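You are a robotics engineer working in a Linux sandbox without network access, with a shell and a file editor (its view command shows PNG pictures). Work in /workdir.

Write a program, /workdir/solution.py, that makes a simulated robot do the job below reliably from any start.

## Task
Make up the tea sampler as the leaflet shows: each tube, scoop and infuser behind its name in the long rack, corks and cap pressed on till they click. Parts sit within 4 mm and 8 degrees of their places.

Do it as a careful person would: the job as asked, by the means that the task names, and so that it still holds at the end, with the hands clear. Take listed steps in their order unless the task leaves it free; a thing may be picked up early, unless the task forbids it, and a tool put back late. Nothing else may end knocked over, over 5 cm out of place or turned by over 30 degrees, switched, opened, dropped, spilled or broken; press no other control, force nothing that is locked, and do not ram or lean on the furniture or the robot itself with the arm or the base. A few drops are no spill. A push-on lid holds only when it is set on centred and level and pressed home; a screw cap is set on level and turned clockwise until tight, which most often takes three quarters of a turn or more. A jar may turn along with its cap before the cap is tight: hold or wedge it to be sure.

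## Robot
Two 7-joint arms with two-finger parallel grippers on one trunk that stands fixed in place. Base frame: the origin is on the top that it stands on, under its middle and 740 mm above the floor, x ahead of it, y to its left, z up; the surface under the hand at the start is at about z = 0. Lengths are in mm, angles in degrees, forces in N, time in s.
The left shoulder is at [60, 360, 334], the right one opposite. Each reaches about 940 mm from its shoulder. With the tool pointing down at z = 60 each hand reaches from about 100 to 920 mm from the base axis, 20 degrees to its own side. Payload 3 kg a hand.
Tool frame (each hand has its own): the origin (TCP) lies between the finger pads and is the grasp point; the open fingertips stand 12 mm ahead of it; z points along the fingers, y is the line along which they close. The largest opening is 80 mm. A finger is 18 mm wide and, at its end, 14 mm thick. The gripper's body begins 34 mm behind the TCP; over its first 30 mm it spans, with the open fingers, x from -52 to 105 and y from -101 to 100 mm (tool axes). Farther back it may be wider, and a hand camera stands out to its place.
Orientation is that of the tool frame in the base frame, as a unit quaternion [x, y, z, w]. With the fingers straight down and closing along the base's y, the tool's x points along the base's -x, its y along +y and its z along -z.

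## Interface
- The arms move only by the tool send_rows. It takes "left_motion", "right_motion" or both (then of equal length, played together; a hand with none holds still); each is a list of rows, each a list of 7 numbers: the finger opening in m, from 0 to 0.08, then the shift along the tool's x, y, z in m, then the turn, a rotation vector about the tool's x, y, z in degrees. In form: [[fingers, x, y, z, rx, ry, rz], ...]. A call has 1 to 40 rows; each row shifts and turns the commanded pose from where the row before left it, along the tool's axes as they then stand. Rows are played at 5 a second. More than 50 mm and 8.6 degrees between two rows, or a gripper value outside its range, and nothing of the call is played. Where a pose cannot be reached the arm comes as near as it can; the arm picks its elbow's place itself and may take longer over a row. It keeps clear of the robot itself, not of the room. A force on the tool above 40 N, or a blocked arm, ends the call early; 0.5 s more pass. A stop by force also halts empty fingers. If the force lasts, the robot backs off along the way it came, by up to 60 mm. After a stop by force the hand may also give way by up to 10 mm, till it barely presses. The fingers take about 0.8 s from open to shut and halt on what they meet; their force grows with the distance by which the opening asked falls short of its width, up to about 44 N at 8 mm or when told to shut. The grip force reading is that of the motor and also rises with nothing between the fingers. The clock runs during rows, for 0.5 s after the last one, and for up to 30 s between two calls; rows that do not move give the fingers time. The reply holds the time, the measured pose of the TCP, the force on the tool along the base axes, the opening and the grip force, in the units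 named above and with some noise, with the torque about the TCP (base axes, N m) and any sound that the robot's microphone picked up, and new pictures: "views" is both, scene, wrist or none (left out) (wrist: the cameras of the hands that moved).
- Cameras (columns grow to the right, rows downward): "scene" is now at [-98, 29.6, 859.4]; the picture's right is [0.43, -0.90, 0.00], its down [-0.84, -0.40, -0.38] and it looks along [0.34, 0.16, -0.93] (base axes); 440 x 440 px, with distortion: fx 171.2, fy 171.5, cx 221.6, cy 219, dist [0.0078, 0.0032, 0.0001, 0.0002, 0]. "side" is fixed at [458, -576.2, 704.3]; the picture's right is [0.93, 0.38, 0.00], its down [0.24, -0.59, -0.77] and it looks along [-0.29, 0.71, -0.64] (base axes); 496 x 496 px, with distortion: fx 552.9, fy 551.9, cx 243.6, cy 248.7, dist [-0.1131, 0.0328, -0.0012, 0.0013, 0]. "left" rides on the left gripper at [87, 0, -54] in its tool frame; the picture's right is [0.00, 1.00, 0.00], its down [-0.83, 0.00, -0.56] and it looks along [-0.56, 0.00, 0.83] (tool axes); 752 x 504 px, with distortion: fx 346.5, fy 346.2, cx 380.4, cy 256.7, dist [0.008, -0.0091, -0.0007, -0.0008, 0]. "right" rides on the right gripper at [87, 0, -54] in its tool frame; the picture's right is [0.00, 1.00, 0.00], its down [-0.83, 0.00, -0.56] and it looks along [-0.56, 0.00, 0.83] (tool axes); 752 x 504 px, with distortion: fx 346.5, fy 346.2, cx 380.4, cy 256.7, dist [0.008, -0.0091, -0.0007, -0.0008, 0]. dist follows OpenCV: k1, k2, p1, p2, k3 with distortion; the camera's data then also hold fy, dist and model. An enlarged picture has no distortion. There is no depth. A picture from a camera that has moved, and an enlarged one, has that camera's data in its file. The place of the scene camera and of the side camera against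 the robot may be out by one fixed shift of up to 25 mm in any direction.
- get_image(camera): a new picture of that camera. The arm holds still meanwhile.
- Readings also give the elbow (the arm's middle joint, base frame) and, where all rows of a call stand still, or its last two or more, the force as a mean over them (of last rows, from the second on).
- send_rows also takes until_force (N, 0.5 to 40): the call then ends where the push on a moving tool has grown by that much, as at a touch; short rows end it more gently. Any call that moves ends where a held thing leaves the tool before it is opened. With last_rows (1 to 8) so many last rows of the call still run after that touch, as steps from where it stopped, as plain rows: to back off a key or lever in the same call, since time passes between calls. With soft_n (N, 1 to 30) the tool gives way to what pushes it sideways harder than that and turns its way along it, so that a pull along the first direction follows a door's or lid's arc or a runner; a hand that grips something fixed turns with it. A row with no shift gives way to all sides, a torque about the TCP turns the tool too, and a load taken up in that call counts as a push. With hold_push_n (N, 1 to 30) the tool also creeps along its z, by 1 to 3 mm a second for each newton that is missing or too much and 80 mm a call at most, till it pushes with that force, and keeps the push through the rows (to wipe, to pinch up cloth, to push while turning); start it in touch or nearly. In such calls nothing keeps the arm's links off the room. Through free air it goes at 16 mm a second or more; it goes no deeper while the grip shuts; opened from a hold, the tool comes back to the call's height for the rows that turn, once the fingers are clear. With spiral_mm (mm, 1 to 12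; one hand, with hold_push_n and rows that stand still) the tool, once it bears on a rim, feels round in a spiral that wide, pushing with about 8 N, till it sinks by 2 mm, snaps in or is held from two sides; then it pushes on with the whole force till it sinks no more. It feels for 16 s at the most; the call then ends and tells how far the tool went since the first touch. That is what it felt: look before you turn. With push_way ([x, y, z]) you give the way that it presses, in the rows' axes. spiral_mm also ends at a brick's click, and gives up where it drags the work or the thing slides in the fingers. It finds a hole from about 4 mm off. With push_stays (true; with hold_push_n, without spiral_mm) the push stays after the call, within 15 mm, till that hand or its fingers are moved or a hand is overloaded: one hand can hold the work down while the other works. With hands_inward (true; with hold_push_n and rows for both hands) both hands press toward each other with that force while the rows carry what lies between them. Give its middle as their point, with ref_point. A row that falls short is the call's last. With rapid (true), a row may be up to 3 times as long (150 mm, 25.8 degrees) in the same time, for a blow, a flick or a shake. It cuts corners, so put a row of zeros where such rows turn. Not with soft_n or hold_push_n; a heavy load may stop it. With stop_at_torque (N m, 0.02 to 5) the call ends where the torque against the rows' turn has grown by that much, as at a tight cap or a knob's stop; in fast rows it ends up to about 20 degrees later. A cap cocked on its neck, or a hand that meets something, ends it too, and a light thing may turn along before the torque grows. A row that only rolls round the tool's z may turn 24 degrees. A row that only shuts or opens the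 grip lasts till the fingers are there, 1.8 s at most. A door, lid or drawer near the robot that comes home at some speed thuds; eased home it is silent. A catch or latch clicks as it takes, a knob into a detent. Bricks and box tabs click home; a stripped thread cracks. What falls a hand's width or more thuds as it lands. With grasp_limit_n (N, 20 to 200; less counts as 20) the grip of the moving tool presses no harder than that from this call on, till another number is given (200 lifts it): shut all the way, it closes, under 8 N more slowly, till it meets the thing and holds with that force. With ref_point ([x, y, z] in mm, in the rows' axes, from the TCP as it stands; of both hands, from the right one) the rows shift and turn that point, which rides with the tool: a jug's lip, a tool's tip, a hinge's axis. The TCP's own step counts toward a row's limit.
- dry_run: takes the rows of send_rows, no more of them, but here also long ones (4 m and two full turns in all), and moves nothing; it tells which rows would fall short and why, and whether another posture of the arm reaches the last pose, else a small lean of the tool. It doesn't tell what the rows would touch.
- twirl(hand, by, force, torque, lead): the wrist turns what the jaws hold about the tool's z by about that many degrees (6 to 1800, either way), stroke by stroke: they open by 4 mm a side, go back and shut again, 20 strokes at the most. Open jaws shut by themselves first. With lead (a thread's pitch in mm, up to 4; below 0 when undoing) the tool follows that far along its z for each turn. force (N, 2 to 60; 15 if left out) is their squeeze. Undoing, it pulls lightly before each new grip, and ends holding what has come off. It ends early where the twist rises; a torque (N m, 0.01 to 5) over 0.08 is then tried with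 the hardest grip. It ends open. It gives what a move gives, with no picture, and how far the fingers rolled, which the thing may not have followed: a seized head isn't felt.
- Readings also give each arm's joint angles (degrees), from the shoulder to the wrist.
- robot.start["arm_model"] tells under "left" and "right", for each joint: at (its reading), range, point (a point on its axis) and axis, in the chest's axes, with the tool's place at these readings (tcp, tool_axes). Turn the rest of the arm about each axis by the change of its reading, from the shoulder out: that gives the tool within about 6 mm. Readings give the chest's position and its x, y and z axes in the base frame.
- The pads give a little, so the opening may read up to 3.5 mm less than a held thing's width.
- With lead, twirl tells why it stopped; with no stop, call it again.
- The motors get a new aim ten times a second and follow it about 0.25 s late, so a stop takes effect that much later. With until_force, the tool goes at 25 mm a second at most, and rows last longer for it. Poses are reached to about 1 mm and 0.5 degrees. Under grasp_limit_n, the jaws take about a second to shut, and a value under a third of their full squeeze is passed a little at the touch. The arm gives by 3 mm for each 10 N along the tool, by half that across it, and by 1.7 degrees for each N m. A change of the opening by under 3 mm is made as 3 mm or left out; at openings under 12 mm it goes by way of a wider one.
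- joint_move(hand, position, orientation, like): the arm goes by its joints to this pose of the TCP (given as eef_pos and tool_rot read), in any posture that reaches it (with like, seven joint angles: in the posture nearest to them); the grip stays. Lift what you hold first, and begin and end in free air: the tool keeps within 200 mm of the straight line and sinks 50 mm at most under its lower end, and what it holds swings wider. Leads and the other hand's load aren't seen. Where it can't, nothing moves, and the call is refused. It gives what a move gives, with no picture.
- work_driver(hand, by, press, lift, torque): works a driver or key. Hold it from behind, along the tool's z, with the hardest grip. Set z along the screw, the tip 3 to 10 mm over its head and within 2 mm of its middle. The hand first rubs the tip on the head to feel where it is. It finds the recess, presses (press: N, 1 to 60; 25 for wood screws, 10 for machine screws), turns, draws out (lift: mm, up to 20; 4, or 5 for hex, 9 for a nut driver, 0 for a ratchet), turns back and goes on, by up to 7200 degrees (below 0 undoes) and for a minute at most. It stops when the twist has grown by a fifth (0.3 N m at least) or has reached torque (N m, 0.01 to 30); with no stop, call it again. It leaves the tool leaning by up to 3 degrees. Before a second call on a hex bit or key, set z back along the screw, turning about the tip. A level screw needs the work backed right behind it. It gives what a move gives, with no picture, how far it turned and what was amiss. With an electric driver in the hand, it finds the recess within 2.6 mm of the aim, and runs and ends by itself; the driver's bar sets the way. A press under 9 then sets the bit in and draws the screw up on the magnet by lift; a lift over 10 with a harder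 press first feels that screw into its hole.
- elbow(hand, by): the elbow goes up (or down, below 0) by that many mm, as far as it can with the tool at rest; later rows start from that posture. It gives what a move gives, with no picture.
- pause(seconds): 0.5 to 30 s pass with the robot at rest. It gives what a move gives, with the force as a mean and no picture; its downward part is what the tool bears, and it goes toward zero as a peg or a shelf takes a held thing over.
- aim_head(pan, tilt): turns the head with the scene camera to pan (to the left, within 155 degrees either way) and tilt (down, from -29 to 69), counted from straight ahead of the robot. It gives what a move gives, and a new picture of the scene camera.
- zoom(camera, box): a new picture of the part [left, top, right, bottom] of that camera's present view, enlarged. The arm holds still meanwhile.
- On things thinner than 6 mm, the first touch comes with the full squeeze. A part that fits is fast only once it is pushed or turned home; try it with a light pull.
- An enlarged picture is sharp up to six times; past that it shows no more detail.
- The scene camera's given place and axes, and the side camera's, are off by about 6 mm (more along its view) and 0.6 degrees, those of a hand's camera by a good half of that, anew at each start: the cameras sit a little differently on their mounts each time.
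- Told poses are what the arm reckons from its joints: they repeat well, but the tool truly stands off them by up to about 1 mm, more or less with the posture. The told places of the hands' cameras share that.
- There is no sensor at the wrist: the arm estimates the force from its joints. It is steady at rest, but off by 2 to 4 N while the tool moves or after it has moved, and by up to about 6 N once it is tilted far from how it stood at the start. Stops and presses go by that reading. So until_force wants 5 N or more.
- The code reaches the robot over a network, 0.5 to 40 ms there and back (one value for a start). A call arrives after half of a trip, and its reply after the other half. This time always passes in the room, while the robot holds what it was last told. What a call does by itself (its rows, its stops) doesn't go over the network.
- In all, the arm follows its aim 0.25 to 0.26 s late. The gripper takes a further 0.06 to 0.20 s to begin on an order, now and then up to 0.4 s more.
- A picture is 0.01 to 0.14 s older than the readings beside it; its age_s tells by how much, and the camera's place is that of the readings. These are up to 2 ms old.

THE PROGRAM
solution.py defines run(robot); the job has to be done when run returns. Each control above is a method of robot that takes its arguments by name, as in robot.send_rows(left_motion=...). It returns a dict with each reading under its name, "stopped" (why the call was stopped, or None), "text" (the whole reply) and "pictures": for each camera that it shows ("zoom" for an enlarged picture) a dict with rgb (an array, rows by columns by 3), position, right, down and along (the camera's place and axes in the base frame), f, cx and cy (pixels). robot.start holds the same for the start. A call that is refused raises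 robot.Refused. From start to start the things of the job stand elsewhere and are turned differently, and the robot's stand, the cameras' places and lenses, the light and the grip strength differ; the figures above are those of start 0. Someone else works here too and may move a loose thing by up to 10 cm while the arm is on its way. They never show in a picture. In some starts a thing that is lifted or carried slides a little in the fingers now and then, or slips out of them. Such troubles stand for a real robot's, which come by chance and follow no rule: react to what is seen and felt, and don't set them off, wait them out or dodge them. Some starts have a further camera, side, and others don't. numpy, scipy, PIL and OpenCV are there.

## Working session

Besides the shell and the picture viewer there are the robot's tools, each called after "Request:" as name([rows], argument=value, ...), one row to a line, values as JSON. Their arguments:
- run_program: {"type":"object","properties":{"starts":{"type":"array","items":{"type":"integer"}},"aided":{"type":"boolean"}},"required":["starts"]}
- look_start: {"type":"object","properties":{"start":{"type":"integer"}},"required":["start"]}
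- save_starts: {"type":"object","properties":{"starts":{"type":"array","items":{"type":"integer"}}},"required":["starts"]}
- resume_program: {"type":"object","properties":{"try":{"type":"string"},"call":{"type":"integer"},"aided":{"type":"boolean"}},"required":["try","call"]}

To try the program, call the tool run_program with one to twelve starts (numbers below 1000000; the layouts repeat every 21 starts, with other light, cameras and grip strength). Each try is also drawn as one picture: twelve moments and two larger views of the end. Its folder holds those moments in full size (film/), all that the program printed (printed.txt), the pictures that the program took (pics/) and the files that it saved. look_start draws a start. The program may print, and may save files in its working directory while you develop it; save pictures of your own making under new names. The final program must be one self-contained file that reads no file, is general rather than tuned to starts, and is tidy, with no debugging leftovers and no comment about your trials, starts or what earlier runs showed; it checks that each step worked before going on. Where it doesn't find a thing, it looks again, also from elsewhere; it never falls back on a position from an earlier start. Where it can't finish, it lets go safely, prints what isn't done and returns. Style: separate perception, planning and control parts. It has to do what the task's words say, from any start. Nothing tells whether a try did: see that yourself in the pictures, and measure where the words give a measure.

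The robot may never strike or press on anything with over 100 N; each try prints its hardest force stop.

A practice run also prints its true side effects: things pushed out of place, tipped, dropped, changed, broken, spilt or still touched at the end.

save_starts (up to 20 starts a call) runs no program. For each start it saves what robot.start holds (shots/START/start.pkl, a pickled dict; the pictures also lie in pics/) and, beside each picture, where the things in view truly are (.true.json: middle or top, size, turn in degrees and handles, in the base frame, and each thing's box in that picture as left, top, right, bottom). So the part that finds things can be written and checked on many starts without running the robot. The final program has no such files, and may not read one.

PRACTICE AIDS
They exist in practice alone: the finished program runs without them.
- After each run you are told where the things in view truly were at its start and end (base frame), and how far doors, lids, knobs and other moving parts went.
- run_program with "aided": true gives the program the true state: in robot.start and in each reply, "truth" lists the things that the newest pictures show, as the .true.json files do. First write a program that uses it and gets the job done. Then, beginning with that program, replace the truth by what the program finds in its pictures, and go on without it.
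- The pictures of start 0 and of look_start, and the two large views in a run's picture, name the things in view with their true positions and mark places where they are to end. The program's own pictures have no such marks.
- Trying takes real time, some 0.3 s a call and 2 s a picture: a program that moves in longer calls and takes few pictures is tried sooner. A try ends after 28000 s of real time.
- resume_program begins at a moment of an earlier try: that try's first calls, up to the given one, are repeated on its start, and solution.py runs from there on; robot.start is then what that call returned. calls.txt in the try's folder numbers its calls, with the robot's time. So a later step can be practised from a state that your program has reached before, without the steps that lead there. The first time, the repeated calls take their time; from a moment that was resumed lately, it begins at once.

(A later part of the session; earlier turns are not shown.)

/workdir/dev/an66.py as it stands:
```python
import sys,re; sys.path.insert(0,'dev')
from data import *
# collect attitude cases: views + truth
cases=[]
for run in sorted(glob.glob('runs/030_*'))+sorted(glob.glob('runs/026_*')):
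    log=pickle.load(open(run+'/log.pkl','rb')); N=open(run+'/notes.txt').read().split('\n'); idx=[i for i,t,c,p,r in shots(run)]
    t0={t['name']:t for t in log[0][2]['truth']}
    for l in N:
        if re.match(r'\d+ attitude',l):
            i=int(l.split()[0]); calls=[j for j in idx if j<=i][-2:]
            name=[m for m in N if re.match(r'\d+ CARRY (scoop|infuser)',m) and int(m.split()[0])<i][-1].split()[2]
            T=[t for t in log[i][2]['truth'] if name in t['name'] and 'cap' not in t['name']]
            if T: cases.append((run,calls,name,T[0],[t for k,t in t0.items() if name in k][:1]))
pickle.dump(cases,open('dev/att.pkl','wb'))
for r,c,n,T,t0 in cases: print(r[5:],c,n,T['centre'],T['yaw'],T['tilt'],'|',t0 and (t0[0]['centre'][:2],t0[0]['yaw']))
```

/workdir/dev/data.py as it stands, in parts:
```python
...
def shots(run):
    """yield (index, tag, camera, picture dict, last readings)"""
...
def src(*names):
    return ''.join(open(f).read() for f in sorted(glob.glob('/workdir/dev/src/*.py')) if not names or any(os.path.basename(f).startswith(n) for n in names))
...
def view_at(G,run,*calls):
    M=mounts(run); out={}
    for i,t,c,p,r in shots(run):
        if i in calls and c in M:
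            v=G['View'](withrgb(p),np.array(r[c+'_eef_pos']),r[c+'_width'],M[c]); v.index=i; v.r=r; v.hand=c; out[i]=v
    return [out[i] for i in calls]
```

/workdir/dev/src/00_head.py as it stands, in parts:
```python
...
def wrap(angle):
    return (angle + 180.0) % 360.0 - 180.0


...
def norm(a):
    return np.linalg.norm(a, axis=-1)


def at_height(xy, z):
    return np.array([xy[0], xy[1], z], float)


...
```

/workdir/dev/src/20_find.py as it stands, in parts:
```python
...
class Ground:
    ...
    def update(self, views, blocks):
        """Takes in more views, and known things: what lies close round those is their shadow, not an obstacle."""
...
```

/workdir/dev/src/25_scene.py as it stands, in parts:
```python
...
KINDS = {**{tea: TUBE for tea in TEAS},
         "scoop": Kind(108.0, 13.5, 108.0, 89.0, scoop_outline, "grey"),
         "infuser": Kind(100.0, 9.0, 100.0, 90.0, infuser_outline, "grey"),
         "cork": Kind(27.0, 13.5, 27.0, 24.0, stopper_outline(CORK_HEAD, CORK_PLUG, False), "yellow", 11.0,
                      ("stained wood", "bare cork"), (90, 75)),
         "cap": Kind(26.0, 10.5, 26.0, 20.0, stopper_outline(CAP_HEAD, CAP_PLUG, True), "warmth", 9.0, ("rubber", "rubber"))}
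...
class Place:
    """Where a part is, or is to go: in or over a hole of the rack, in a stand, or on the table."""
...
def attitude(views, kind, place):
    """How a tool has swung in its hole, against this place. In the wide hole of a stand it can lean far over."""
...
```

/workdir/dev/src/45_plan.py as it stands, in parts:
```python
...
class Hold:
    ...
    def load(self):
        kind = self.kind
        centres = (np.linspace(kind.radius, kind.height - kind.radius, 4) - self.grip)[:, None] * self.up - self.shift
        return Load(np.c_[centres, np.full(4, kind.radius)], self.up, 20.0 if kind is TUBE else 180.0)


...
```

Request:
run_program(starts=[154,8,100,162,1,5,10,4,9,12,13,17], aided=true)

```text
start 154: the program ran to its end; ended at 1180 s after 681 calls; force stops 0; side effects: none; picture: runs/031_start154/film.png
truly, at the start (base frame, mm): sampler rack middle [228.0, -20.0, 21.0], turned -83.0 degrees; mint tube middle [263.0, -346.0, 56.0], turned -124.0 degrees; rose tube middle [246.0, 235.0, 56.0], turned -90.0 degrees; chamomile tube middle [322.0, -413.0, 56.0], turned -100.0 degrees; lavender tube middle [271.0, 349.0, 56.0], turned -116.0 degrees; marigold tube middle [254.0, -403.0, 56.0], turned -76.0 degrees; cornflower tube middle [337.0, 334.0, 56.0], turned -92.0 degrees; rosehip tube middle [258.0, 292.0, 56.0], turned -105.0 degrees; cinnamon tube middle [272.0, -288.0, 56.0], turned -115.0 degrees; tea scoop middle [325.0, 278.0, 60.0], turned -102.0 degrees; stick infuser middle [330.0, -356.0, 56.0], turned -99.0 degrees; cork stopper middle [331.0, -35.0, 14.0], turned 81.0 degrees; cork stopper middle [455.0, -86.0, 14.0], turned 157.0 degrees; cork stopper middle [352.0, 147.0, 14.0], turned 90.0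 degrees; cork stopper middle [419.0, -261.0, 14.0], turned 91.0 degrees; cork stopper middle [85.0, -125.0, 14.0], turned -17.0 degrees
truly, at the end (base frame, mm): sampler rack middle [228.0, -20.0, 21.0], turned -83.0 degrees; mint tube middle [212.0, 105.0, 62.0], turned 110.0 degrees; rose tube middle [217.0, 69.0, 62.0], turned -113.0 degrees; chamomile tube middle [221.0, 34.0, 62.0], turned 133.0 degrees; lavender tube middle [226.0, -2.0, 62.0], turned -168.0 degrees; marigold tube middle [231.0, -37.0, 62.0], turned -173.0 degrees; cornflower tube middle [235.0, -73.0, 62.0], turned -130.0 degrees; rosehip tube middle [239.0, -110.0, 62.0], turned 88.0 degrees; cinnamon tube middle [244.0, -145.0, 62.0], turned -152.0 degrees; tea scoop middle [207.0, 142.0, 66.0], turned -83.0 degrees; stick infuser middle [249.0, -182.0, 62.0], turned -118.0 degrees; cork stopper middle [331.0, -35.0, 14.0], turned 81.0 degrees; cork stopper middle [455.0, -86.0, 14.0], turned 157.0 degrees; cork stopper middle [212.0, 105.0, 114.0], turned 98.0 degrees; cork stopper middle [419.0, -261.0, 14.0], turned 91.0 degrees; cork stopper middle [85.0, -125.0, 14.0], turned -17.0 degrees
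SETBACK mint mint 113 stopped in row 4 (left hand): the held thing left 
SETBACK scoop scoop 588 test lean
SETBACK scoop scoop 744 test drop
SETBACK infuser infuser 942 test lean
SETBACK infuser infuser 1074 test drop
The tea sampler is made up.

start 8: the program ran to its end; ended at 409 s after 204 calls; force stops 0; side effects: none; picture: runs/031_start8/film.png
truly, at the start (base frame, mm): sampler rack middle [259.0, 20.0, 21.0], turned 88.0 degrees; mint tube middle [256.0, -312.0, 56.0], turned -116.0 degrees; rose tube middle [264.0, 320.0, 56.0], turned -77.0 degrees; chamomile tube middle [323.0, -372.0, 56.0], turned -92.0 degrees; lavender tube middle [262.0, 436.0, 56.0], turned -103.0 degrees; marigold tube middle [255.0, -370.0, 56.0], turned -68.0 degrees; cornflower tube middle [330.0, 438.0, 56.0], turned -79.0 degrees; rosehip tube middle [263.0, 378.0, 56.0], turned -92.0 degrees; cinnamon tube middle [257.0, -254.0, 56.0], turned -107.0 degrees; tea scoop middle [331.0, 380.0, 60.0], turned -89.0 degrees; stick infuser middle [324.0, -314.0, 56.0], turned -91.0 degrees; cork stopper middle [404.0, 152.0, 14.0], turned 34.0 degrees; cork stopper middle [208.0, 256.0, 14.0], turned -107.0 degrees; cork stopper middle [133.0, -106.0, 14.0], turned -91.0 degrees; cork stopper middle [369.0, 61.0, 14.0], turned 162.0 degrees; cork stopper middle [162.0, 55.0, 14.0], turned 18.0 degrees
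truly, at the end (base frame, mm): sampler rack middle [259.0, 20.0, 21.0], turned 88.0 degrees; mint tube middle [248.0, -303.0, 56.0], turned -124.0 degrees; rose tube middle [264.0, 320.0, 56.0], turned -77.0 degrees; chamomile tube middle [323.0, -372.0, 56.0], turned -92.0 degrees; lavender tube middle [262.0, 436.0, 56.0], turned -103.0 degrees; marigold tube middle [255.0, -370.0, 56.0], turned -68.0 degrees; cornflower tube middle [330.0, 438.0, 56.0], turned -79.0 degrees; rosehip tube middle [263.0, 378.0, 56.0], turned -92.0 degrees; cinnamon tube middle [257.0, -254.0, 56.0], turned -107.0 degrees; tea scoop middle [331.0, 380.0, 60.0], turned -89.0 degrees; stick infuser middle [324.0, -314.0, 56.0], turned -91.0 degrees; cork stopper middle [404.0, 152.0, 14.0], turned 34.0 degrees; cork stopper middle [208.0, 256.0, 14.0], turned -107.0 degrees; cork stopper middle [133.0, -106.0, 14.0], turned -91.0 degrees; cork stopper middle [369.0, 61.0, 14.0], turned 162.0 degrees; cork stopper middle [162.0, 55.0, 14.0], turned 18.0 degrees
SETBACK mint mint 105 stopped in row 4 (left hand): the held thing left 
SETBACK mint mint 164 the mint is not where it was
SETBACK mint mint 224 the mint is not where it was
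SETBACK mint mint 284 the mint is not where it was
SETBACK mint mint 342 the mint is not where it was
SETBACK mint mint 400 the mint is not where it was
Stopped: the mint is not where it was
Not done: mint to the mint hole; rose to the rose hole; chamomile to the chamomile hole; lavender to the lavender hole; marigold to the marigold hole; cornflower to the cornflower hole; rosehip to the rosehip hole; cinnamon to the cinnamon hole; cork to the mint hole; scoop to the scoop hole; infuser to the infuser hole

start 100: the program ran to its end; ended at 1127 s after 567 calls; force stops 0; side effects: none; picture: runs/031_start100/film.png
truly, at the start (base frame, mm): sampler rack middle [260.0, 220.0, 21.0], turned -90.0 degrees; mint tube middle [275.0, -94.0, 56.0], turned -116.0 degrees; rose tube middle [178.0, 481.0, 56.0], turned -92.0 degrees; chamomile tube middle [342.0, -153.0, 56.0], turned -92.0 degrees; lavender tube middle [206.0, 594.0, 56.0], turned -118.0 degrees; marigold tube middle [274.0, -152.0, 56.0], turned -68.0 degrees; cornflower tube middle [272.0, 577.0, 56.0], turned -94.0 degrees; rosehip tube middle [192.0, 537.0, 56.0], turned -107.0 degrees; cinnamon tube middle [276.0, -36.0, 56.0], turned -107.0 degrees; tea scoop middle [258.0, 521.0, 60.0], turned -104.0 degrees; stick infuser middle [343.0, -96.0, 56.0], turned -91.0 degrees; cork stopper middle [453.0, 381.0, 14.0], turned -91.0 degrees; cork stopper middle [396.0, 114.0, 14.0], turned 134.0 degrees; cork stopper middle [391.0, 313.0, 14.0], turned 83.0 degrees; cork stopper middle [358.0, 567.0, 14.0], turned 11.0 degrees; cork stopper middle [123.0, 168.0, 14.0], turned -176.0 degrees
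truly, at the end (base frame, mm): sampler rack middle [260.0, 220.0, 21.0], turned -90.0 degrees; mint tube middle [260.0, 347.0, 62.0], turned 153.0 degrees; rose tube middle [260.0, 310.0, 62.0], turned -154.0 degrees; chamomile tube middle [260.0, 273.0, 62.0], turned 28.0 degrees; lavender tube middle [260.0, 237.0, 62.0], turned 146.0 degrees; marigold tube middle [259.0, 203.0, 62.0], turned -143.0 degrees; cornflower tube middle [260.0, 167.0, 62.0], turned 161.0 degrees; rosehip tube middle [260.0, 130.0, 62.0], turned 115.0 degrees; cinnamon tube middle [260.0, 93.0, 62.0], turned -92.0 degrees; tea scoop middle [260.0, 383.0, 66.0], turned -89.0 degrees; stick infuser middle [260.0, 58.0, 62.0], turned -55.0 degrees; cork stopper middle [453.0, 381.0, 14.0], turned -91.0 degrees; cork stopper middle [396.0, 114.0, 14.0], turned 134.0 degrees; cork stopper middle [391.0, 313.0, 14.0], turned 83.0 degrees; cork stopper middle [260.0, 347.0, 114.0], turned -10.0 degrees; cork stopper middle [123.0, 168.0, 14.0], turned -176.0 degrees
SETBACK scoop scoop 556 test lean
SETBACK scoop scoop 698 test drop
SETBACK infuser infuser 979 test lean
SETBACK infuser infuser 1044 test drop
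The tea sampler is made up.

start 162: the program ran to its end; ended at 1160 s after 610 calls; force stops 0; side effects: none; picture: runs/031_start162/film.png
truly, at the start (base frame, mm): sampler rack middle [288.0, 229.0, 21.0], turned -94.0 degrees; mint tube middle [304.0, -90.0, 56.0], turned -139.0 degrees; rose tube middle [341.0, 490.0, 56.0], turned -71.0 degrees; chamomile tube middle [343.0, -170.0, 56.0], turned -115.0 degrees; lavender tube middle [327.0, 605.0, 56.0], turned -97.0 degrees; marigold tube middle [281.0, -143.0, 56.0], turned -91.0 degrees; cornflower tube middle [395.0, 613.0, 56.0], turned -73.0 degrees; rosehip tube middle [334.0, 548.0, 56.0], turned -86.0 degrees; cinnamon tube middle [328.0, -37.0, 56.0], turned -130.0 degrees; tea scoop middle [402.0, 556.0, 60.0], turned -83.0 degrees; stick infuser middle [367.0, -117.0, 56.0], turned -114.0 degrees; cork stopper middle [431.0, 224.0, 14.0], turned 121.0 degrees; cork stopper middle [182.0, 511.0, 14.0], turned 118.0 degrees; cork stopper middle [119.0, 185.0, 14.0], turned 107.0 degrees; cork stopper middle [386.0, 93.0, 14.0], turned 27.0 degrees; cork stopper middle [402.0, 292.0, 14.0], turned -91.0 degrees
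truly, at the end (base frame, mm): sampler rack middle [288.0, 229.0, 21.0], turned -94.0 degrees; mint tube middle [296.0, 354.0, 62.0], turned -67.0 degrees; rose tube middle [294.0, 319.0, 62.0], turned -105.0 degrees; chamomile tube middle [291.0, 282.0, 62.0], turned -29.0 degrees; lavender tube middle [290.0, 247.0, 62.0], turned -161.0 degrees; marigold tube middle [286.0, 211.0, 62.0], turned -20.0 degrees; cornflower tube middle [284.0, 175.0, 62.0], turned -153.0 degrees; rosehip tube middle [281.0, 139.0, 62.0], turned -30.0 degrees; cinnamon tube middle [279.0, 103.0, 62.0], turned -119.0 degrees; tea scoop middle [299.0, 391.0, 66.0], turned -93.0 degrees; stick infuser middle [277.0, 66.0, 62.0], turned -74.0 degrees; cork stopper middle [431.0, 224.0, 14.0], turned 121.0 degrees; cork stopper middle [296.0, 354.0, 114.0], turned 85.0 degrees; cork stopper middle [119.0, 185.0, 14.0], turned 107.0 degrees; cork stopper middle [386.0, 93.0, 14.0], turned 27.0 degrees; cork stopper middle [402.0, 292.0, 14.0], turned -91.0 degrees
SETBACK cornflower cornflower 353 stopped in row 4 (left hand): the held thing left 
SETBACK scoop scoop 609 test lean
SETBACK scoop scoop 736 test drop
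SETBACK infuser infuser 977 test lean
SETBACK infuser infuser 1070 test drop
The tea sampler is made up.

start 1: the program ran to its end; ended at 1075 s after 650 calls; force stops 0; side effects: none; picture: runs/031_start1/film.png
truly, at the start (base frame, mm): sampler rack middle [266.0, 0.0, 21.0], turned -90.0 degrees; mint tube middle [314.0, -340.0, 56.0], turned -103.0 degrees; rose tube middle [309.0, 265.0, 56.0], turned -89.0 degrees; chamomile tube middle [392.0, -382.0, 56.0], turned -79.0 degrees; lavender tube middle [330.0, 379.0, 56.0], turned -115.0 degrees; marigold tube middle [326.0, -397.0, 56.0], turned -55.0 degrees; cornflower tube middle [397.0, 367.0, 56.0], turned -91.0 degrees; rosehip tube middle [320.0, 322.0, 56.0], turned -104.0 degrees; cinnamon tube middle [302.0, -283.0, 56.0], turned -94.0 degrees; tea scoop middle [387.0, 310.0, 60.0], turned -101.0 degrees; stick infuser middle [380.0, -326.0, 56.0], turned -78.0 degrees; cork stopper middle [227.0, 302.0, 14.0], turned -173.0 degrees; cork stopper middle [467.0, 384.0, 14.0], turned 87.0 degrees; cork stopper middle [394.0, 151.0, 14.0], turned -130.0 degrees; cork stopper middle [80.0, 136.0, 14.0], turned 129.0 degrees; cork stopper middle [146.0, 147.0, 14.0], turned 110.0 degrees
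truly, at the end (base frame, mm): sampler rack middle [266.0, 0.0, 21.0], turned -90.0 degrees; mint tube middle [268.0, 126.0, 62.0], turned -29.0 degrees; rose tube middle [268.0, 91.0, 62.0], turned -104.0 degrees; chamomile tube middle [267.0, 54.0, 62.0], turned 34.0 degrees; lavender tube middle [267.0, 19.0, 62.0], turned -145.0 degrees; marigold tube middle [267.0, -18.0, 62.0], turned 169.0 degrees; cornflower tube middle [266.0, -53.0, 62.0], turned -145.0 degrees; rosehip tube middle [266.0, -90.0, 62.0], turned -149.0 degrees; cinnamon tube middle [266.0, -126.0, 62.0], turned -124.0 degrees; tea scoop middle [268.0, 163.0, 66.0], turned -92.0 degrees; stick infuser middle [265.0, -162.0, 62.0], turned -75.0 degrees; cork stopper middle [227.0, 302.0, 14.0], turned -173.0 degrees; cork stopper middle [268.0, 126.0, 114.0], turned 124.0 degrees; cork stopper middle [394.0, 151.0, 14.0], turned -130.0 degrees; cork stopper middle [80.0, 136.0, 14.0], turned 129.0 degrees; cork stopper middle [146.0, 147.0, 14.0], turned 110.0 degrees
SETBACK scoop scoop 497 test lean
SETBACK scoop scoop 635 test drop
SETBACK infuser infuser 855 test lean
SETBACK infuser infuser 981 test drop
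The tea sampler is made up.

start 5: the program ran to its end; ended at 1143 s after 636 calls; force stops 0; side effects: none; picture: runs/031_start5/film.png
truly, at the start (base frame, mm): sampler rack middle [247.0, 76.0, 21.0], turned -87.0 degrees; mint tube middle [337.0, -226.0, 56.0], turned -111.0 degrees; rose tube middle [267.0, 363.0, 56.0], turned -89.0 degrees; chamomile tube middle [409.0, -279.0, 56.0], turned -87.0 degrees; lavender tube middle [289.0, 477.0, 56.0], turned -115.0 degrees; marigold tube middle [341.0, -284.0, 56.0], turned -63.0 degrees; cornflower tube middle [356.0, 464.0, 56.0], turned -91.0 degrees; rosehip tube middle [278.0, 420.0, 56.0], turned -104.0 degrees; cinnamon tube middle [333.0, -168.0, 56.0], turned -102.0 degrees; tea scoop middle [345.0, 407.0, 60.0], turned -101.0 degrees; stick infuser middle [405.0, -221.0, 56.0], turned -86.0 degrees; cork stopper middle [422.0, 312.0, 14.0], turned -169.0 degrees; cork stopper middle [353.0, 160.0, 14.0], turned -166.0 degrees; cork stopper middle [348.0, 52.0, 14.0], turned 9.0 degrees; cork stopper middle [91.0, 73.0, 14.0], turned -40.0 degrees; cork stopper middle [425.0, 186.0, 14.0], turned 115.0 degrees
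truly, at the end (base frame, mm): sampler rack middle [247.0, 76.0, 21.0], turned -87.0 degrees; mint tube middle [239.0, 202.0, 62.0], turned -167.0 degrees; rose tube middle [242.0, 167.0, 62.0], turned -76.0 degrees; chamomile tube middle [244.0, 130.0, 62.0], turned 6.0 degrees; lavender tube middle [246.0, 95.0, 62.0], turned 158.0 degrees; marigold tube middle [248.0, 58.0, 62.0], turned -5.0 degrees; cornflower tube middle [250.0, 23.0, 62.0], turned 156.0 degrees; rosehip tube middle [251.0, -13.0, 62.0], turned -101.0 degrees; cinnamon tube middle [254.0, -49.0, 62.0], turned -104.0 degrees; tea scoop middle [238.0, 239.0, 66.0], turned -88.0 degrees; stick infuser middle [256.0, -87.0, 62.0], turned -72.0 degrees; cork stopper middle [239.0, 202.0, 114.0], turned -147.0 degrees; cork stopper middle [353.0, 160.0, 14.0], turned -166.0 degrees; cork stopper middle [348.0, 52.0, 14.0], turned 9.0 degrees; cork stopper middle [91.0, 73.0, 14.0], turned -40.0 degrees; cork stopper middle [425.0, 186.0, 14.0], turned 115.0 degrees
SETBACK scoop scoop 506 test lean
SETBACK scoop scoop 660 test drop
SETBACK infuser infuser 912 test lean
SETBACK infuser infuser 1002 test drop
SETBACK infuser infuser 1062 stopped in row 4 (right hand): the held thing left
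The tea sampler is made up.

start 10: the program ran to its end; ended at 990 s after 599 calls; force stops 0; side effects: none; picture: runs/031_start10/film.png
truly, at the start (base frame, mm): sampler rack middle [288.0, -20.0, 21.0], turned -80.0 degrees; mint tube middle [314.0, -372.0, 56.0], turned -117.0 degrees; rose tube middle [252.0, 241.0, 56.0], turned -77.0 degrees; chamomile tube middle [379.0, -433.0, 56.0], turned -93.0 degrees; lavender tube middle [249.0, 357.0, 56.0], turned -103.0 degrees; marigold tube middle [311.0, -430.0, 56.0], turned -69.0 degrees; cornflower tube middle [317.0, 359.0, 56.0], turned -79.0 degrees; rosehip tube middle [251.0, 299.0, 56.0], turned -92.0 degrees; cinnamon tube middle [316.0, -314.0, 56.0], turned -108.0 degrees; tea scoop middle [319.0, 301.0, 60.0], turned -89.0 degrees; stick infuser middle [382.0, -375.0, 56.0], turned -92.0 degrees; cork stopper middle [144.0, 236.0, 14.0], turned 83.0 degrees; cork stopper middle [126.0, 181.0, 14.0], turned 156.0 degrees; cork stopper middle [99.0, -54.0, 14.0], turned -99.0 degrees; cork stopper middle [489.0, -274.0, 14.0], turned 23.0 degrees; cork stopper middle [107.0, -122.0, 14.0], turned -12.0 degrees
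truly, at the end (base frame, mm): sampler rack middle [288.0, -20.0, 21.0], turned -80.0 degrees; mint tube middle [265.0, 104.0, 62.0], turned -18.0 degrees; rose tube middle [271.0, 69.0, 62.0], turned -96.0 degrees; chamomile tube middle [278.0, 34.0, 62.0], turned 37.0 degrees; lavender tube middle [284.0, -2.0, 62.0], turned -140.0 degrees; marigold tube middle [291.0, -37.0, 62.0], turned 133.0 degrees; cornflower tube middle [298.0, -73.0, 62.0], turned -83.0 degrees; rosehip tube middle [305.0, -109.0, 62.0], turned -111.0 degrees; cinnamon tube middle [311.0, -144.0, 62.0], turned -143.0 degrees; tea scoop middle [258.0, 140.0, 66.0], turned -79.0 degrees; stick infuser middle [318.0, -180.0, 62.0], turned -34.0 degrees; cork stopper middle [265.0, 104.0, 114.0], turned 99.0 degrees; cork stopper middle [126.0, 181.0, 14.0], turned 156.0 degrees; cork stopper middle [99.0, -54.0, 14.0], turned -99.0 degrees; cork stopper middle [489.0, -274.0, 14.0], turned 23.0 degrees; cork stopper middle [107.0, -122.0, 14.0], turned -12.0 degrees
SETBACK scoop scoop 497 test lean
SETBACK scoop scoop 644 test drop
SETBACK infuser infuser 836 test lean
SETBACK infuser infuser 902 test drop
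The tea sampler is made up.

start 4: the program ran to its end; ended at 1121 s after 584 calls; force stops 0; side effects: none; picture: runs/031_start4/film.png
truly, at the start (base frame, mm): sampler rack middle [277.0, 242.0, 21.0], turned -86.0 degrees; mint tube middle [267.0, -60.0, 56.0], turned -112.0 degrees; rose tube middle [294.0, 512.0, 56.0], turned -55.0 degrees; chamomile tube middle [338.0, -114.0, 56.0], turned -88.0 degrees; lavender tube middle [248.0, 618.0, 56.0], turned -81.0 degrees; marigold tube middle [270.0, -118.0, 56.0], turned -64.0 degrees; cornflower tube middle [311.0, 645.0, 56.0], turned -57.0 degrees; rosehip tube middle [271.0, 565.0, 56.0], turned -70.0 degrees; cinnamon tube middle [264.0, -2.0, 56.0], turned -103.0 degrees; tea scoop middle [334.0, 592.0, 60.0], turned -67.0 degrees; stick infuser middle [335.0, -56.0, 56.0], turned -87.0 degrees; cork stopper middle [169.0, 93.0, 14.0], turned 120.0 degrees; cork stopper middle [404.0, 277.0, 14.0], turned -22.0 degrees; cork stopper middle [88.0, 223.0, 14.0], turned 176.0 degrees; cork stopper middle [402.0, 17.0, 14.0], turned -39.0 degrees; cork stopper middle [375.0, 159.0, 14.0], turned 149.0 degrees
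truly, at the end (base frame, mm): sampler rack middle [277.0, 242.0, 21.0], turned -86.0 degrees; mint tube middle [266.0, 367.0, 62.0], turned -168.0 degrees; rose tube middle [270.0, 331.0, 62.0], turned -96.0 degrees; chamomile tube middle [272.0, 296.0, 62.0], turned -23.0 degrees; lavender tube middle [276.0, 259.0, 62.0], turned -151.0 degrees; marigold tube middle [278.0, 224.0, 62.0], turned 16.0 degrees; cornflower tube middle [280.0, 188.0, 62.0], turned -142.0 degrees; rosehip tube middle [283.0, 152.0, 62.0], turned -161.0 degrees; cinnamon tube middle [287.0, 117.0, 62.0], turned -98.0 degrees; tea scoop middle [265.0, 404.0, 66.0], turned -83.0 degrees; stick infuser middle [289.0, 79.0, 62.0], turned -65.0 degrees; cork stopper middle [169.0, 93.0, 14.0], turned 120.0 degrees; cork stopper middle [266.0, 367.0, 114.0], turned -2.0 degrees; cork stopper middle [88.0, 223.0, 14.0], turned 176.0 degrees; cork stopper middle [402.0, 17.0, 14.0], turned -39.0 degrees; cork stopper middle [375.0, 159.0, 14.0], turned 149.0 degrees
SETBACK rosehip rosehip 391 stopped in row 4 (left hand): the held thing left 
SETBACK scoop scoop 602 test lean
SETBACK scoop scoop 725 test drop
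SETBACK infuser infuser 970 test lean
SETBACK infuser infuser 1038 test drop
The tea sampler is made up.

start 9: the program ran to its end; ended at 1204 s after 623 calls; force stops 0; side effects: none; picture: runs/031_start9/film.png
truly, at the start (base frame, mm): sampler rack middle [269.0, 232.0, 21.0], turned -88.0 degrees; mint tube middle [264.0, -98.0, 56.0], turned -111.0 degrees; rose tube middle [153.0, 516.0, 56.0], turned -77.0 degrees; chamomile tube middle [336.0, -150.0, 56.0], turned -87.0 degrees; lavender tube middle [150.0, 632.0, 56.0], turned -103.0 degrees; marigold tube middle [268.0, -155.0, 56.0], turned -63.0 degrees; cornflower tube middle [218.0, 634.0, 56.0], turned -79.0 degrees; rosehip tube middle [152.0, 574.0, 56.0], turned -92.0 degrees; cinnamon tube middle [260.0, -40.0, 56.0], turned -102.0 degrees; tea scoop middle [220.0, 576.0, 60.0], turned -89.0 degrees; stick infuser middle [332.0, -93.0, 56.0], turned -86.0 degrees; cork stopper middle [422.0, 240.0, 14.0], turned 86.0 degrees; cork stopper middle [416.0, 436.0, 14.0], turned -143.0 degrees; cork stopper middle [149.0, 228.0, 14.0], turned -90.0 degrees; cork stopper middle [147.0, 164.0, 14.0], turned -31.0 degrees; cork stopper middle [45.0, 78.0, 14.0], turned 134.0 degrees
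truly, at the end (base frame, mm): sampler rack middle [269.0, 232.0, 21.0], turned -88.0 degrees; mint tube middle [264.0, 358.0, 62.0], turned -169.0 degrees; rose tube middle [265.0, 321.0, 62.0], turned -152.0 degrees; chamomile tube middle [267.0, 286.0, 62.0], turned -10.0 degrees; lavender tube middle [269.0, 250.0, 62.0], turned 152.0 degrees; marigold tube middle [270.0, 214.0, 62.0], turned -135.0 degrees; cornflower tube middle [271.0, 178.0, 62.0], turned 178.0 degrees; rosehip tube middle [273.0, 142.0, 62.0], turned 118.0 degrees; cinnamon tube middle [274.0, 106.0, 62.0], turned -84.0 degrees; tea scoop middle [263.0, 394.0, 66.0], turned -79.0 degrees; stick infuser middle [276.0, 70.0, 62.0], turned -53.0 degrees; cork stopper middle [422.0, 240.0, 14.0], turned 86.0 degrees; cork stopper middle [264.0, 358.0, 114.0], turned -33.0 degrees; cork stopper middle [149.0, 228.0, 14.0], turned -90.0 degrees; cork stopper middle [147.0, 164.0, 14.0], turned -31.0 degrees; cork stopper middle [45.0, 78.0, 14.0], turned 134.0 degrees
SETBACK scoop scoop 588 test lean
SETBACK scoop scoop 771 test drop
SETBACK infuser infuser 1040 test lean
SETBACK infuser infuser 1121 test drop
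The tea sampler is made up.

start 12: the program ran to its end; ended at 1001 s after 559 calls; force stops 0; side effects: none; picture: runs/031_start12/film.png
truly, at the start (base frame, mm): sampler rack middle [267.0, 103.0, 21.0], turned -89.0 degrees; mint tube middle [287.0, -219.0, 56.0], turned -102.0 degrees; rose tube middle [300.0, 423.0, 56.0], turned -105.0 degrees; chamomile tube middle [366.0, -260.0, 56.0], turned -78.0 degrees; lavender tube middle [352.0, 526.0, 56.0], turned -131.0 degrees; marigold tube middle [300.0, -276.0, 56.0], turned -54.0 degrees; cornflower tube middle [413.0, 496.0, 56.0], turned -107.0 degrees; rosehip tube middle [326.0, 475.0, 56.0], turned -120.0 degrees; cinnamon tube middle [274.0, -163.0, 56.0], turned -93.0 degrees; tea scoop middle [387.0, 444.0, 60.0], turned -117.0 degrees; stick infuser middle [353.0, -204.0, 56.0], turned -77.0 degrees; cork stopper middle [358.0, 141.0, 14.0], turned -2.0 degrees; cork stopper middle [114.0, 23.0, 14.0], turned -39.0 degrees; cork stopper middle [88.0, 84.0, 14.0], turned 109.0 degrees; cork stopper middle [402.0, -46.0, 14.0], turned -100.0 degrees; cork stopper middle [390.0, 298.0, 14.0], turned -95.0 degrees
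truly, at the end (base frame, mm): sampler rack middle [267.0, 103.0, 21.0], turned -89.0 degrees; mint tube middle [263.0, 230.0, 62.0], turned -161.0 degrees; rose tube middle [264.0, 194.0, 62.0], turned -73.0 degrees; chamomile tube middle [265.0, 158.0, 62.0], turned 14.0 degrees; lavender tube middle [266.0, 122.0, 62.0], turned 110.0 degrees; marigold tube middle [266.0, 85.0, 62.0], turned 17.0 degrees; cornflower tube middle [268.0, 49.0, 62.0], turned -120.0 degrees; rosehip tube middle [269.0, 14.0, 62.0], turned 137.0 degrees; cinnamon tube middle [270.0, -22.0, 62.0], turned -97.0 degrees; tea scoop middle [264.0, 266.0, 66.0], turned -87.0 degrees; stick infuser middle [271.0, -60.0, 62.0], turned -67.0 degrees; cork stopper middle [263.0, 230.0, 114.0], turned -45.0 degrees; cork stopper middle [358.0, 141.0, 14.0], turned -2.0 degrees; cork stopper middle [114.0, 23.0, 14.0], turned -39.0 degrees; cork stopper middle [88.0, 84.0, 14.0], turned 109.0 degrees; cork stopper middle [402.0, -46.0, 14.0], turned -100.0 degrees
SETBACK scoop scoop 495 test lean
SETBACK scoop scoop 645 test drop
SETBACK infuser infuser 846 test lean
SETBACK infuser infuser 913 test drop
The tea sampler is made up.

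start 13: the program ran to its end; ended at 1106 s after 606 calls; force stops 0; side effects: none; picture: runs/031_start13/film.png
truly, at the start (base frame, mm): sampler rack middle [276.0, 120.0, 21.0], turned -81.0 degrees; mint tube middle [296.0, -209.0, 56.0], turned -103.0 degrees; rose tube middle [306.0, 404.0, 56.0], turned -62.0 degrees; chamomile tube middle [374.0, -251.0, 56.0], turned -79.0 degrees; lavender tube middle [274.0, 516.0, 56.0], turned -88.0 degrees; marigold tube middle [308.0, -265.0, 56.0], turned -55.0 degrees; cornflower tube middle [340.0, 534.0, 56.0], turned -64.0 degrees; rosehip tube middle [290.0, 460.0, 56.0], turned -77.0 degrees; cinnamon tube middle [283.0, -152.0, 56.0], turned -94.0 degrees; tea scoop middle [355.0, 478.0, 60.0], turned -74.0 degrees; stick infuser middle [362.0, -194.0, 56.0], turned -78.0 degrees; cork stopper middle [172.0, 454.0, 14.0], turned 39.0 degrees; cork stopper middle [121.0, 41.0, 14.0], turned -143.0 degrees; cork stopper middle [454.0, 55.0, 14.0], turned -105.0 degrees; cork stopper middle [454.0, 309.0, 14.0], turned -45.0 degrees; cork stopper middle [97.0, 225.0, 14.0], turned -69.0 degrees
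truly, at the end (base frame, mm): sampler rack middle [276.0, 120.0, 21.0], turned -81.0 degrees; mint tube middle [256.0, 245.0, 62.0], turned -169.0 degrees; rose tube middle [262.0, 209.0, 62.0], turned -52.0 degrees; chamomile tube middle [268.0, 172.0, 62.0], turned 5.0 degrees; lavender tube middle [273.0, 138.0, 62.0], turned 173.0 degrees; marigold tube middle [278.0, 102.0, 62.0], turned 14.0 degrees; cornflower tube middle [284.0, 66.0, 62.0], turned -145.0 degrees; rosehip tube middle [290.0, 31.0, 62.0], turned -164.0 degrees; cinnamon tube middle [296.0, -5.0, 62.0], turned -69.0 degrees; tea scoop middle [251.0, 281.0, 66.0], turned -83.0 degrees; stick infuser middle [301.0, -41.0, 62.0], turned -48.0 degrees; cork stopper middle [470.0, -141.0, 14.0], turned 49.0 degrees; cork stopper middle [121.0, 41.0, 14.0], turned -143.0 degrees; cork stopper middle [454.0, 55.0, 14.0], turned -105.0 degrees; cork stopper middle [256.0, 245.0, 114.0], turned 30.0 degrees; cork stopper middle [97.0, 225.0, 14.0], turned -69.0 degrees
SETBACK scoop scoop 562 test lean
SETBACK scoop scoop 694 test drop
SETBACK infuser infuser 952 test lean
SETBACK infuser infuser 1022 test drop
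The tea sampler is made up.

start 17: the program ran to its end; ended at 1063 s after 610 calls; force stops 0; side effects: none; picture: runs/031_start17/film.png
truly, at the start (base frame, mm): sampler rack middle [253.0, 34.0, 21.0], turned -91.0 degrees; mint tube middle [269.0, -296.0, 56.0], turned -119.0 degrees; rose tube middle [338.0, 304.0, 56.0], turned -83.0 degrees; chamomile tube middle [333.0, -358.0, 56.0], turned -95.0 degrees; lavender tube middle [349.0, 419.0, 56.0], turned -109.0 degrees; marigold tube middle [266.0, -354.0, 56.0], turned -71.0 degrees; cornflower tube middle [417.0, 413.0, 56.0], turned -85.0 degrees; rosehip tube middle [343.0, 362.0, 56.0], turned -98.0 degrees; cinnamon tube middle [273.0, -238.0, 56.0], turned -110.0 degrees; tea scoop middle [411.0, 355.0, 60.0], turned -95.0 degrees; stick infuser middle [337.0, -300.0, 56.0], turned -94.0 degrees; cork stopper middle [163.0, 65.0, 14.0], turned 104.0 degrees; cork stopper middle [141.0, 212.0, 14.0], turned 169.0 degrees; cork stopper middle [451.0, -143.0, 14.0], turned -36.0 degrees; cork stopper middle [394.0, -4.0, 14.0], turned -165.0 degrees; cork stopper middle [351.0, 190.0, 14.0], turned 104.0 degrees
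truly, at the end (base frame, mm): sampler rack middle [253.0, 34.0, 21.0], turned -91.0 degrees; mint tube middle [255.0, 160.0, 62.0], turned 165.0 degrees; rose tube middle [254.0, 124.0, 62.0], turned -84.0 degrees; chamomile tube middle [253.0, 89.0, 62.0], turned -6.0 degrees; lavender tube middle [253.0, 52.0, 62.0], turned 175.0 degrees; marigold tube middle [254.0, 15.0, 62.0], turned -102.0 degrees; cornflower tube middle [251.0, -20.0, 62.0], turned -167.0 degrees; rosehip tube middle [251.0, -55.0, 62.0], turned -144.0 degrees; cinnamon tube middle [251.0, -92.0, 62.0], turned -102.0 degrees; tea scoop middle [257.0, 197.0, 66.0], turned -91.0 degrees; stick infuser middle [250.0, -129.0, 62.0], turned -83.0 degrees; cork stopper middle [163.0, 65.0, 14.0], turned 104.0 degrees; cork stopper middle [255.0, 160.0, 114.0], turned 154.0 degrees; cork stopper middle [451.0, -143.0, 14.0], turned -36.0 degrees; cork stopper middle [394.0, -4.0, 14.0], turned -165.0 degrees; cork stopper middle [351.0, 190.0, 14.0], turned 104.0 degrees
SETBACK scoop scoop 496 test lean
SETBACK scoop scoop 633 test drop
SETBACK infuser infuser 850 test lean
SETBACK infuser infuser 969 test drop
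The tea sampler is made up.
```

```bash
cd /workdir; for s in 9; do echo "=== $s"; grep -E "LEANED|attitude|STEER|steered|SLID|DROPPED|SETBACK|CARRY scoop|grip |STOPPED|HEARD|feel" runs/031_start$s/notes.txt | sed -n '/CARRY scoop/,$p' | cut -c1-130 | head -50; done; python - <<'E'
import pickle
log=pickle.load(open('runs/031_start9/log.pkl','rb')); last=None
for i,(n,k,r,t) in enumerate(log):
    for T in r.get('truth',[]) or []:
        if 'scoop' in T['name']:
            c=(T['centre'],T['yaw'],T['tilt'])
            if c!=last: print(i,c)
            last=c
log=pickle.load(open('runs/031_start8/log.pkl','rb')); last=None
for i,(n,k,r,t) in enumerate(log):
    for T in r.get('truth',[]) or []:
        if 'mint' in T['name']:
            c=(T['centre'],T['yaw'],T['tilt'],T['foot_top_z'])
            if c!=last: print('mint',i,c)
            last=c
E
sed -n '/CARRY/,$p' runs/031_start8/notes.txt | cut -c1-130 | head -20
```

```text
=== 9
293 CARRY scoop [220. 576.   6.] to scoop ('left', -25, False, (0, 0)) -157.5 -127.5 0.23 1.0 0.5
303 grip 25.0 [-0.5 -0.3 -0.4] [ 0.39 -3.62  2.62] 27.4
305 LEANED scoop 320
305 SETBACK ('scoop', 'scoop') test lean
337 attitude (array([10.8, 10.8,  0.9]), np.float64(0.88))
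337 STEER [10.8 10.8  0. ] ('left', 15, False, (0, 0)) 7.5 0.54
350 grip 26.2 [0.8 0.3 0.2] [-1.86 -2.71  3.81] 28.3
351 steered None 26.2 [ 0.7 -0.   0.4] [ 0.7 -1.9  2.2]
358 attitude (array([-1.5,  6.5,  2.3]), np.float64(0.82))
358 STEER [-1.5  6.5  0. ] ('left', 15, False, (0, 0)) 22.5 0.65
369 grip 25.0 [0.8 0.6 0.6] [-2.54 -3.26  3.58] 28.9
370 steered None 25.0 [0.9 0.8 0.5] [-0.1 -3.2  4. ]
378 attitude (array([-0.9, -0. ,  4. ]), np.float64(0.93))
378 CARRY scoop [219. 576.   6.] to scoop ('left', -25, False, (0, 0)) -157.5 -127.5 0.23 1.0 0.5
387 grip 25.0 [-0.3  0.2  0.9] [-1.27 -0.33  0.95] 28.2
389 DROPPED 32
389 SETBACK ('scoop', 'scoop') test drop
421 attitude (array([-9.8,  2.1,  6.6]), np.float64(0.9))
421 STEER [-9.8  2.1  0. ] ('left', 15, False, (0, 0)) 15.0 0.64
434 grip 25.1 [0.2 0.3 0.2] [-0.62 -3.09  2.74] 27.5
435 steered None 25.1 [0.3 0.6 0.1] [ 1.8 -0.8  3.3]
442 attitude (array([ 0.6,  0.3, -2.5]), np.float64(0.91))
442 CARRY scoop [220. 577.   6.] to scoop ('left', -25, False, (0, 0)) -157.5 -127.5 0.23 1.0 0.5
451 grip 25.1 [-0.1 -0.   0.6] [-0.44 -3.04  2.71] 27.7
454 SLID 17 25.1 25.4
466 feel (0.0, 0.0) [ 0.  -0.4 17.3] [-0.9 -2.7  2.5]
482 attitude (array([  0.2,  -0.2, -14.1]), np.float64(0.82))
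482 STEER [ 0.2 -0.2 15.9] ('left', 50, False, (0, 0)) 67.5 0.57
495 grip 25.1 [-0.  -0.4  0.6] [-1.56 -0.98  2.48] 28.1
496 steered None 25.0 [-0.2 -0.1  0.7] [-3.   1.1 -0.1]
510 attitude (array([-0.1,  0.4,  2.5]), np.float64(0.72))
522 grip 17.8 [ 0.6  0.  -0.1] [-0.4   4.02 -0.05] 28.1
524 LEANED infuser 357
524 SETBACK ('infuser', 'infuser') test lean
547 attitude (array([1.1, 8.8, 0. ]), np.float64(1.0))
547 STEER [1.1 8.8 0. ] ('right', 0, False, (0, 0)) -150.0 0.75
555 grip 18.2 [-0.  -0.5  0.4] [0.15 2.66 0.5 ] 28.4
556 steered None 18.2 [0.5 0.2 0.2] [-1.   2.3 -0.9]
563 attitude (array([ 0. , -0.1,  0. ]), np.float64(1.0))
572 grip 17.8 [0.4 0.1 0.3] [-0.48  4.49  0.52] 27.9
574 DROPPED 31
574 SETBACK ('infuser', 'infuser') test drop
597 attitude (array([ 0.3, -0.4,  0. ]), np.float64(1.0))
606 grip 17.8 [-0.6 -0.5 -0.3] [-0.45  3.1   2.56] 28.2
617 feel (0.0, 0.0) [ 0.4 -0.7  0.1] [-0.4  3.8 -0.1]
0 ([220.0, 576.0, 60.0], -89.0, 0)
304 ([225.0, 572.0, 60.0], -89.0, 8)
305 ([226.0, 568.0, 59.0], -89.0, 13)
306 ([227.0, 568.0, 59.0], -89.0, 14)
350 ([227.0, 568.0, 59.0], -89.0, 15)
351 ([219.0, 576.0, 61.0], -88.0, 1)
352 ([225.0, 577.0, 60.0], -88.0, 6)
370 ([220.0, 576.0, 60.0], -88.0, 1)
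371 ([220.0, 577.0, 60.0], -88.0, 0)
388 ([220.0, 577.0, 92.0], -88.0, 0)
389 ([222.0, 583.0, 60.0], -88.0, 11)
435 ([220.0, 577.0, 60.0], -88.0, 1)
436 ([220.0, 576.0, 60.0], -88.0, 0)
455 ([220.0, 576.0, 93.0], -88.0, 0)
456 ([220.0, 577.0, 187.0], -88.0, 0)
457 ([261.0, 529.0, 207.0], -83.0, 1)
458 ([297.0, 470.0, 224.0], -79.0, 0)
459 ([255.0, 391.0, 186.0], -63.0, 9)
460 ([255.0, 391.0, 186.0], -64.0, 9)
462 ([263.0, 394.0, 129.0], -64.0, 0)
465 ([262.0, 394.0, 107.0], -64.0, 0)
466 ([263.0, 394.0, 66.0], -64.0, 0)
495 ([263.0, 394.0, 66.0], -63.0, 1)
496 ([263.0, 394.0, 66.0], -79.0, 1)
497 ([264.0, 394.0, 66.0], -79.0, 0)
617 ([263.0, 394.0, 66.0], -79.0, 0)
mint 0 ([256.0, -312.0, 56.0], -116.0, 0, [6.0, 106.0])
mint 47 ([248.0, -303.0, 56.0], -124.0, 19, [4.0, 109.0])
34 CARRY mint [ 256. -312.    6.] to mint ('left', 0, False, (0, 0)) -135.0 -105.0 1.0 1.0 1.0
34 route left 4
39 see mint [-0.2 -0.2  0. ] 0.81
42 see mint [ 0.   0.  -0.3] 0.94
46 grip 26.0 [-0.1 -0.1  0. ] [0.91 1.18 0.42] 26.8
47 STOPPED send_rows stopped in row 4 (left hand): the held thing left the tool; the commanded pose is now the measured one
47 SETBACK ('mint', 'mint') stopped in row 4 (left hand): the held thing left the tool; the commanded pose is now the measured one
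49 route left 3
53 route left 1
55 route left 1
57 route left 2
59 route right 1
61 route right 1
63 route right 1
65 stopper cork [406. 151.] 0 0.83 0.99
65 stopper cork [ 415. -233.] 0 0.81 0.96
65 stopper cork [136. -56.] 0 0.8 1.0
65 stopper cork [ 133. -107.] 0 0.8 0.99
65 stopper cork [370.  61.] 0 0.79 0.99
65 stopper cork [163.  55.] 0 0.78 1.0
```

```bash
cd /workdir; python - <<'E'
import sys; sys.path.insert(0,'dev')
from data import *
print([i for i,t,c,p,r in shots('runs/031_start9') if 460<i<515],[ (i,c) for i,t,c,p,r in shots('runs/031_start8') if 35<i<80])
E
sed -i "s#sorted(glob.glob('runs/030_\*'))+sorted(glob.glob('runs/026_\*'))#sorted(glob.glob('runs/031_*'))+sorted(glob.glob('runs/026_*'))+sorted(glob.glob('runs/030_*'))+sorted(glob.glob('runs/025_*'))#; s#^for r,c,n,T,t0 in cases.*##" dev/an66.py; python dev/an66.py
cat > dev/an70.py <<'E'
import sys,re,time; sys.path.insert(0,'dev')
from data import *
G={}; exec(src(),G); G['note']=lambda *a:None; globals().update(G); np.set_printoptions(precision=1,suppress=True)
cases=[c for c in pickle.load(open('dev/att.pkl','rb')) if c[2]=='scoop' and c[3]['centre'][2]>62 and c[3]['tilt']<30]
data=[]
for run,calls,name,T,t0 in cases:
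    pl=Place(at_height(T['centre'],12),T['yaw']-90,'scoop',30); vs=view_at(G,run,*calls); data.append((run,calls,pl,vs))
    f=attitude(vs,KINDS[name],pl); one=[attitude([v],KINDS[name],pl).values[2] for v in vs]
    geo=[(round(wrap(np.degrees(np.arctan2(*(v.position-pl.foot)[1::-1]))-pl.yaw)),round(np.degrees(np.arctan2(norm((v.position-pl.foot)[:2]),v.position[2]-112)))) for v in vs]
    print(run[5:],calls[1],f.values,round(f.support,2),np.array(one),geo)
E
OMP_NUM_THREADS=1 python dev/an70.py
```

```text
[464, 469, 476, 482, 508, 510] [(39, 'left'), (42, 'left'), (53, 'left'), (55, 'left'), (57, 'left'), (61, 'right'), (63, 'right'), (65, 'right'), (76, 'left'), (79, 'left')]
031_start1 483 [-0.3  0.9 -3.2] 0.78 [-0.6 -3. ] [(3, 35), (29, 35)]
031_start1 510 [-0.4  0.9 -3.1] 0.75 [-0.3 -0.5] [(27, 35), (27, 35)]
031_start10 472 [-0.  -0.1 -0.9] 0.78 [-0.9  0.2] [(25, 35), (25, 35)]
031_start10 498 [ 0.4 -0.2  0.4] 0.74 [0.1 0.5] [(0, 35), (25, 35)]
031_start100 415 [-0.4 -0.1 -2.4] 0.97 [-1.3 -2.2] [(94, 35), (104, 35)]
031_start100 442 [-0.  -0.4 -0.2] 0.99 [ 0.2 -1.2] [(-146, 35), (144, 35)]
031_start100 470 [ 0.1  0.1 -0.6] 0.93 [ 1.7 -1.3] [(-146, 35), (144, 35)]
031_start12 426 [ 0.1  0.2 -3.4] 0.95 [-2.4 -1.7] [(54, 35), (74, 35)]
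031_start12 457 [-0.5  0.2 -3.4] 0.79 [-2.3 -9.5] [(93, 35), (104, 35)]
031_start13 474 [ 0.6  0.2 -1.7] 0.99 [-1.  -0.8] [(97, 35), (77, 35)]
031_start13 506 [ 0.4  0.  -1.1] 0.83 [-1.4 -7.8] [(157, 35), (106, 35)]
031_start154 502 [ 0.1 -0.4 -1.6] 0.85 [-1.1  0.1] [(55, 35), (50, 35)]
031_start154 527 [ 0.7 -0.9 -1.2] 0.76 [-2.2  1.6] [(26, 35), (26, 35)]
031_start162 463 [-0.2  0.1  1.1] 0.95 [2.4 0.4] [(-146, 35), (74, 35)]
031_start162 497 [-0.1 -0.1  1.7] 0.98 [1.4 0.5] [(-77, 35), (-96, 35)]
031_start17 441 [0.2 0.1 1.4] 0.91 [2.4 0.7] [(-106, 34), (104, 34)]
031_start17 466 [-0.1 -0.4 -1.9] 0.91 [-1.3 -3.5] [(54, 35), (49, 35)]
031_start4 454 [ 0.1 -0.2  0.3] 0.89 [3.8 0.2] [(-145, 35), (105, 35)]
031_start4 487 [ 0.1 -0.3  0.7] 0.9 [ 8.6 -2.1] [(-105, 35), (144, 35)]
031_start5 463 [ 0.2 -0.1  0.4] 1.0 [0.1 0.1] [(-77, 35), (-97, 35)]
031_start5 490 [ 0.2  0.4 -1.5] 0.72 [-1.2 -1.9] [(95, 36), (75, 36)]
031_start9 482 [ 0.1 -0.5 -7.9] 0.82 [-20.7  -7.3] [(-141, 35), (108, 35)]
031_start9 510 [-0.1 -0.4 -1.9] 0.83 [ 2.3 -3.6] [(-156, 35), (134, 35)]
026_start101 727 [-0.1  0.8 -0.1] 0.81 [ 0.4 -0.7] [(53, 35), (48, 35)]
026_start111 812 [ 0.3 -0.6 -5.4] 0.94 [-2.2 -1.5] [(26, 34), (51, 34)]
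026_start138 725 [-0.1  0.2 -2.7] 0.93 [ -2.6 -10.9] [(93, 35), (103, 35)]
026_start86 739 [-0.2 -0.   0.4] 0.94 [ 6.7 -0.7] [(-106, 35), (103, 35)]
026_start88 767 [-0.3 -0.   0.6] 0.93 [1.  0.1] [(-105, 35), (-155, 35)]
026_start91 718 [ 0.   0.1 -1.6] 0.69 [-1.4 -1.5] [(25, 36), (25, 36)]
026_start93 685 [-1.9 -1.8 -5.2] 0.73 [ 1.6 -3.1] [(-149, 35), (142, 36)]
026_start98 744 [-0.9  0.   0.1] 1.0 [ 0.4 -0.5] [(-26, 35), (24, 35)]
030_start5 252 [-0.1  0.2 -2.7] 0.78 [-1.4 -2.1] [(95, 35), (75, 35)]
030_start84 260 [-0.2  0.3  1.3] 0.95 [1.2 0.2] [(-91, 36), (-160, 36)]
030_start84 302 [-0.2  0.1  0.1] 0.99 [ 0.9 -0.5] [(-144, 35), (147, 35)]
025_start108 593 [-0.4 -1.1  4.3] 0.92 [6.4 7. ] [(-76, 35), (-56, 36)]
025_start115 599 [ 0.2 -0.4 -0.4] 0.67 [ 0.5 -0.4] [(-2, 35), (23, 35)]
025_start116 707 [0.5 0.3 2.6] 0.74 [2.4 2.2] [(-74, 34), (-94, 34)]
025_start120 545 [0.3 0.  4.7] 0.92 [9.5 0.9] [(-106, 36), (-96, 36)]
025_start124 597 [ 0.2 -0.2  0.2] 1.0 [-0.6  0.6] [(-2, 35), (22, 35)]
025_start125 597 [-0.1  0.  -0.1] 1.0 [ 0.1 -0.4] [(53, 34), (48, 34)]
025_start64 587 [-0.1  0.3 -0. ] 0.95 [0.6 0.4] [(22, 35), (22, 35)]
025_start68 612 [ 0.3  0.1 -0.6] 0.99 [-0.5 -1.4] [(96, 34), (76, 34)]
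025_start71 605 [-0.3  0.8 -0.9] 1.0 [0.6 0.5] [(-27, 35), (22, 34)]
025_start96 691 [ 0.4  0.  -2.6] 0.94 [-1.3 -2. ] [(95, 35), (106, 35)]
```

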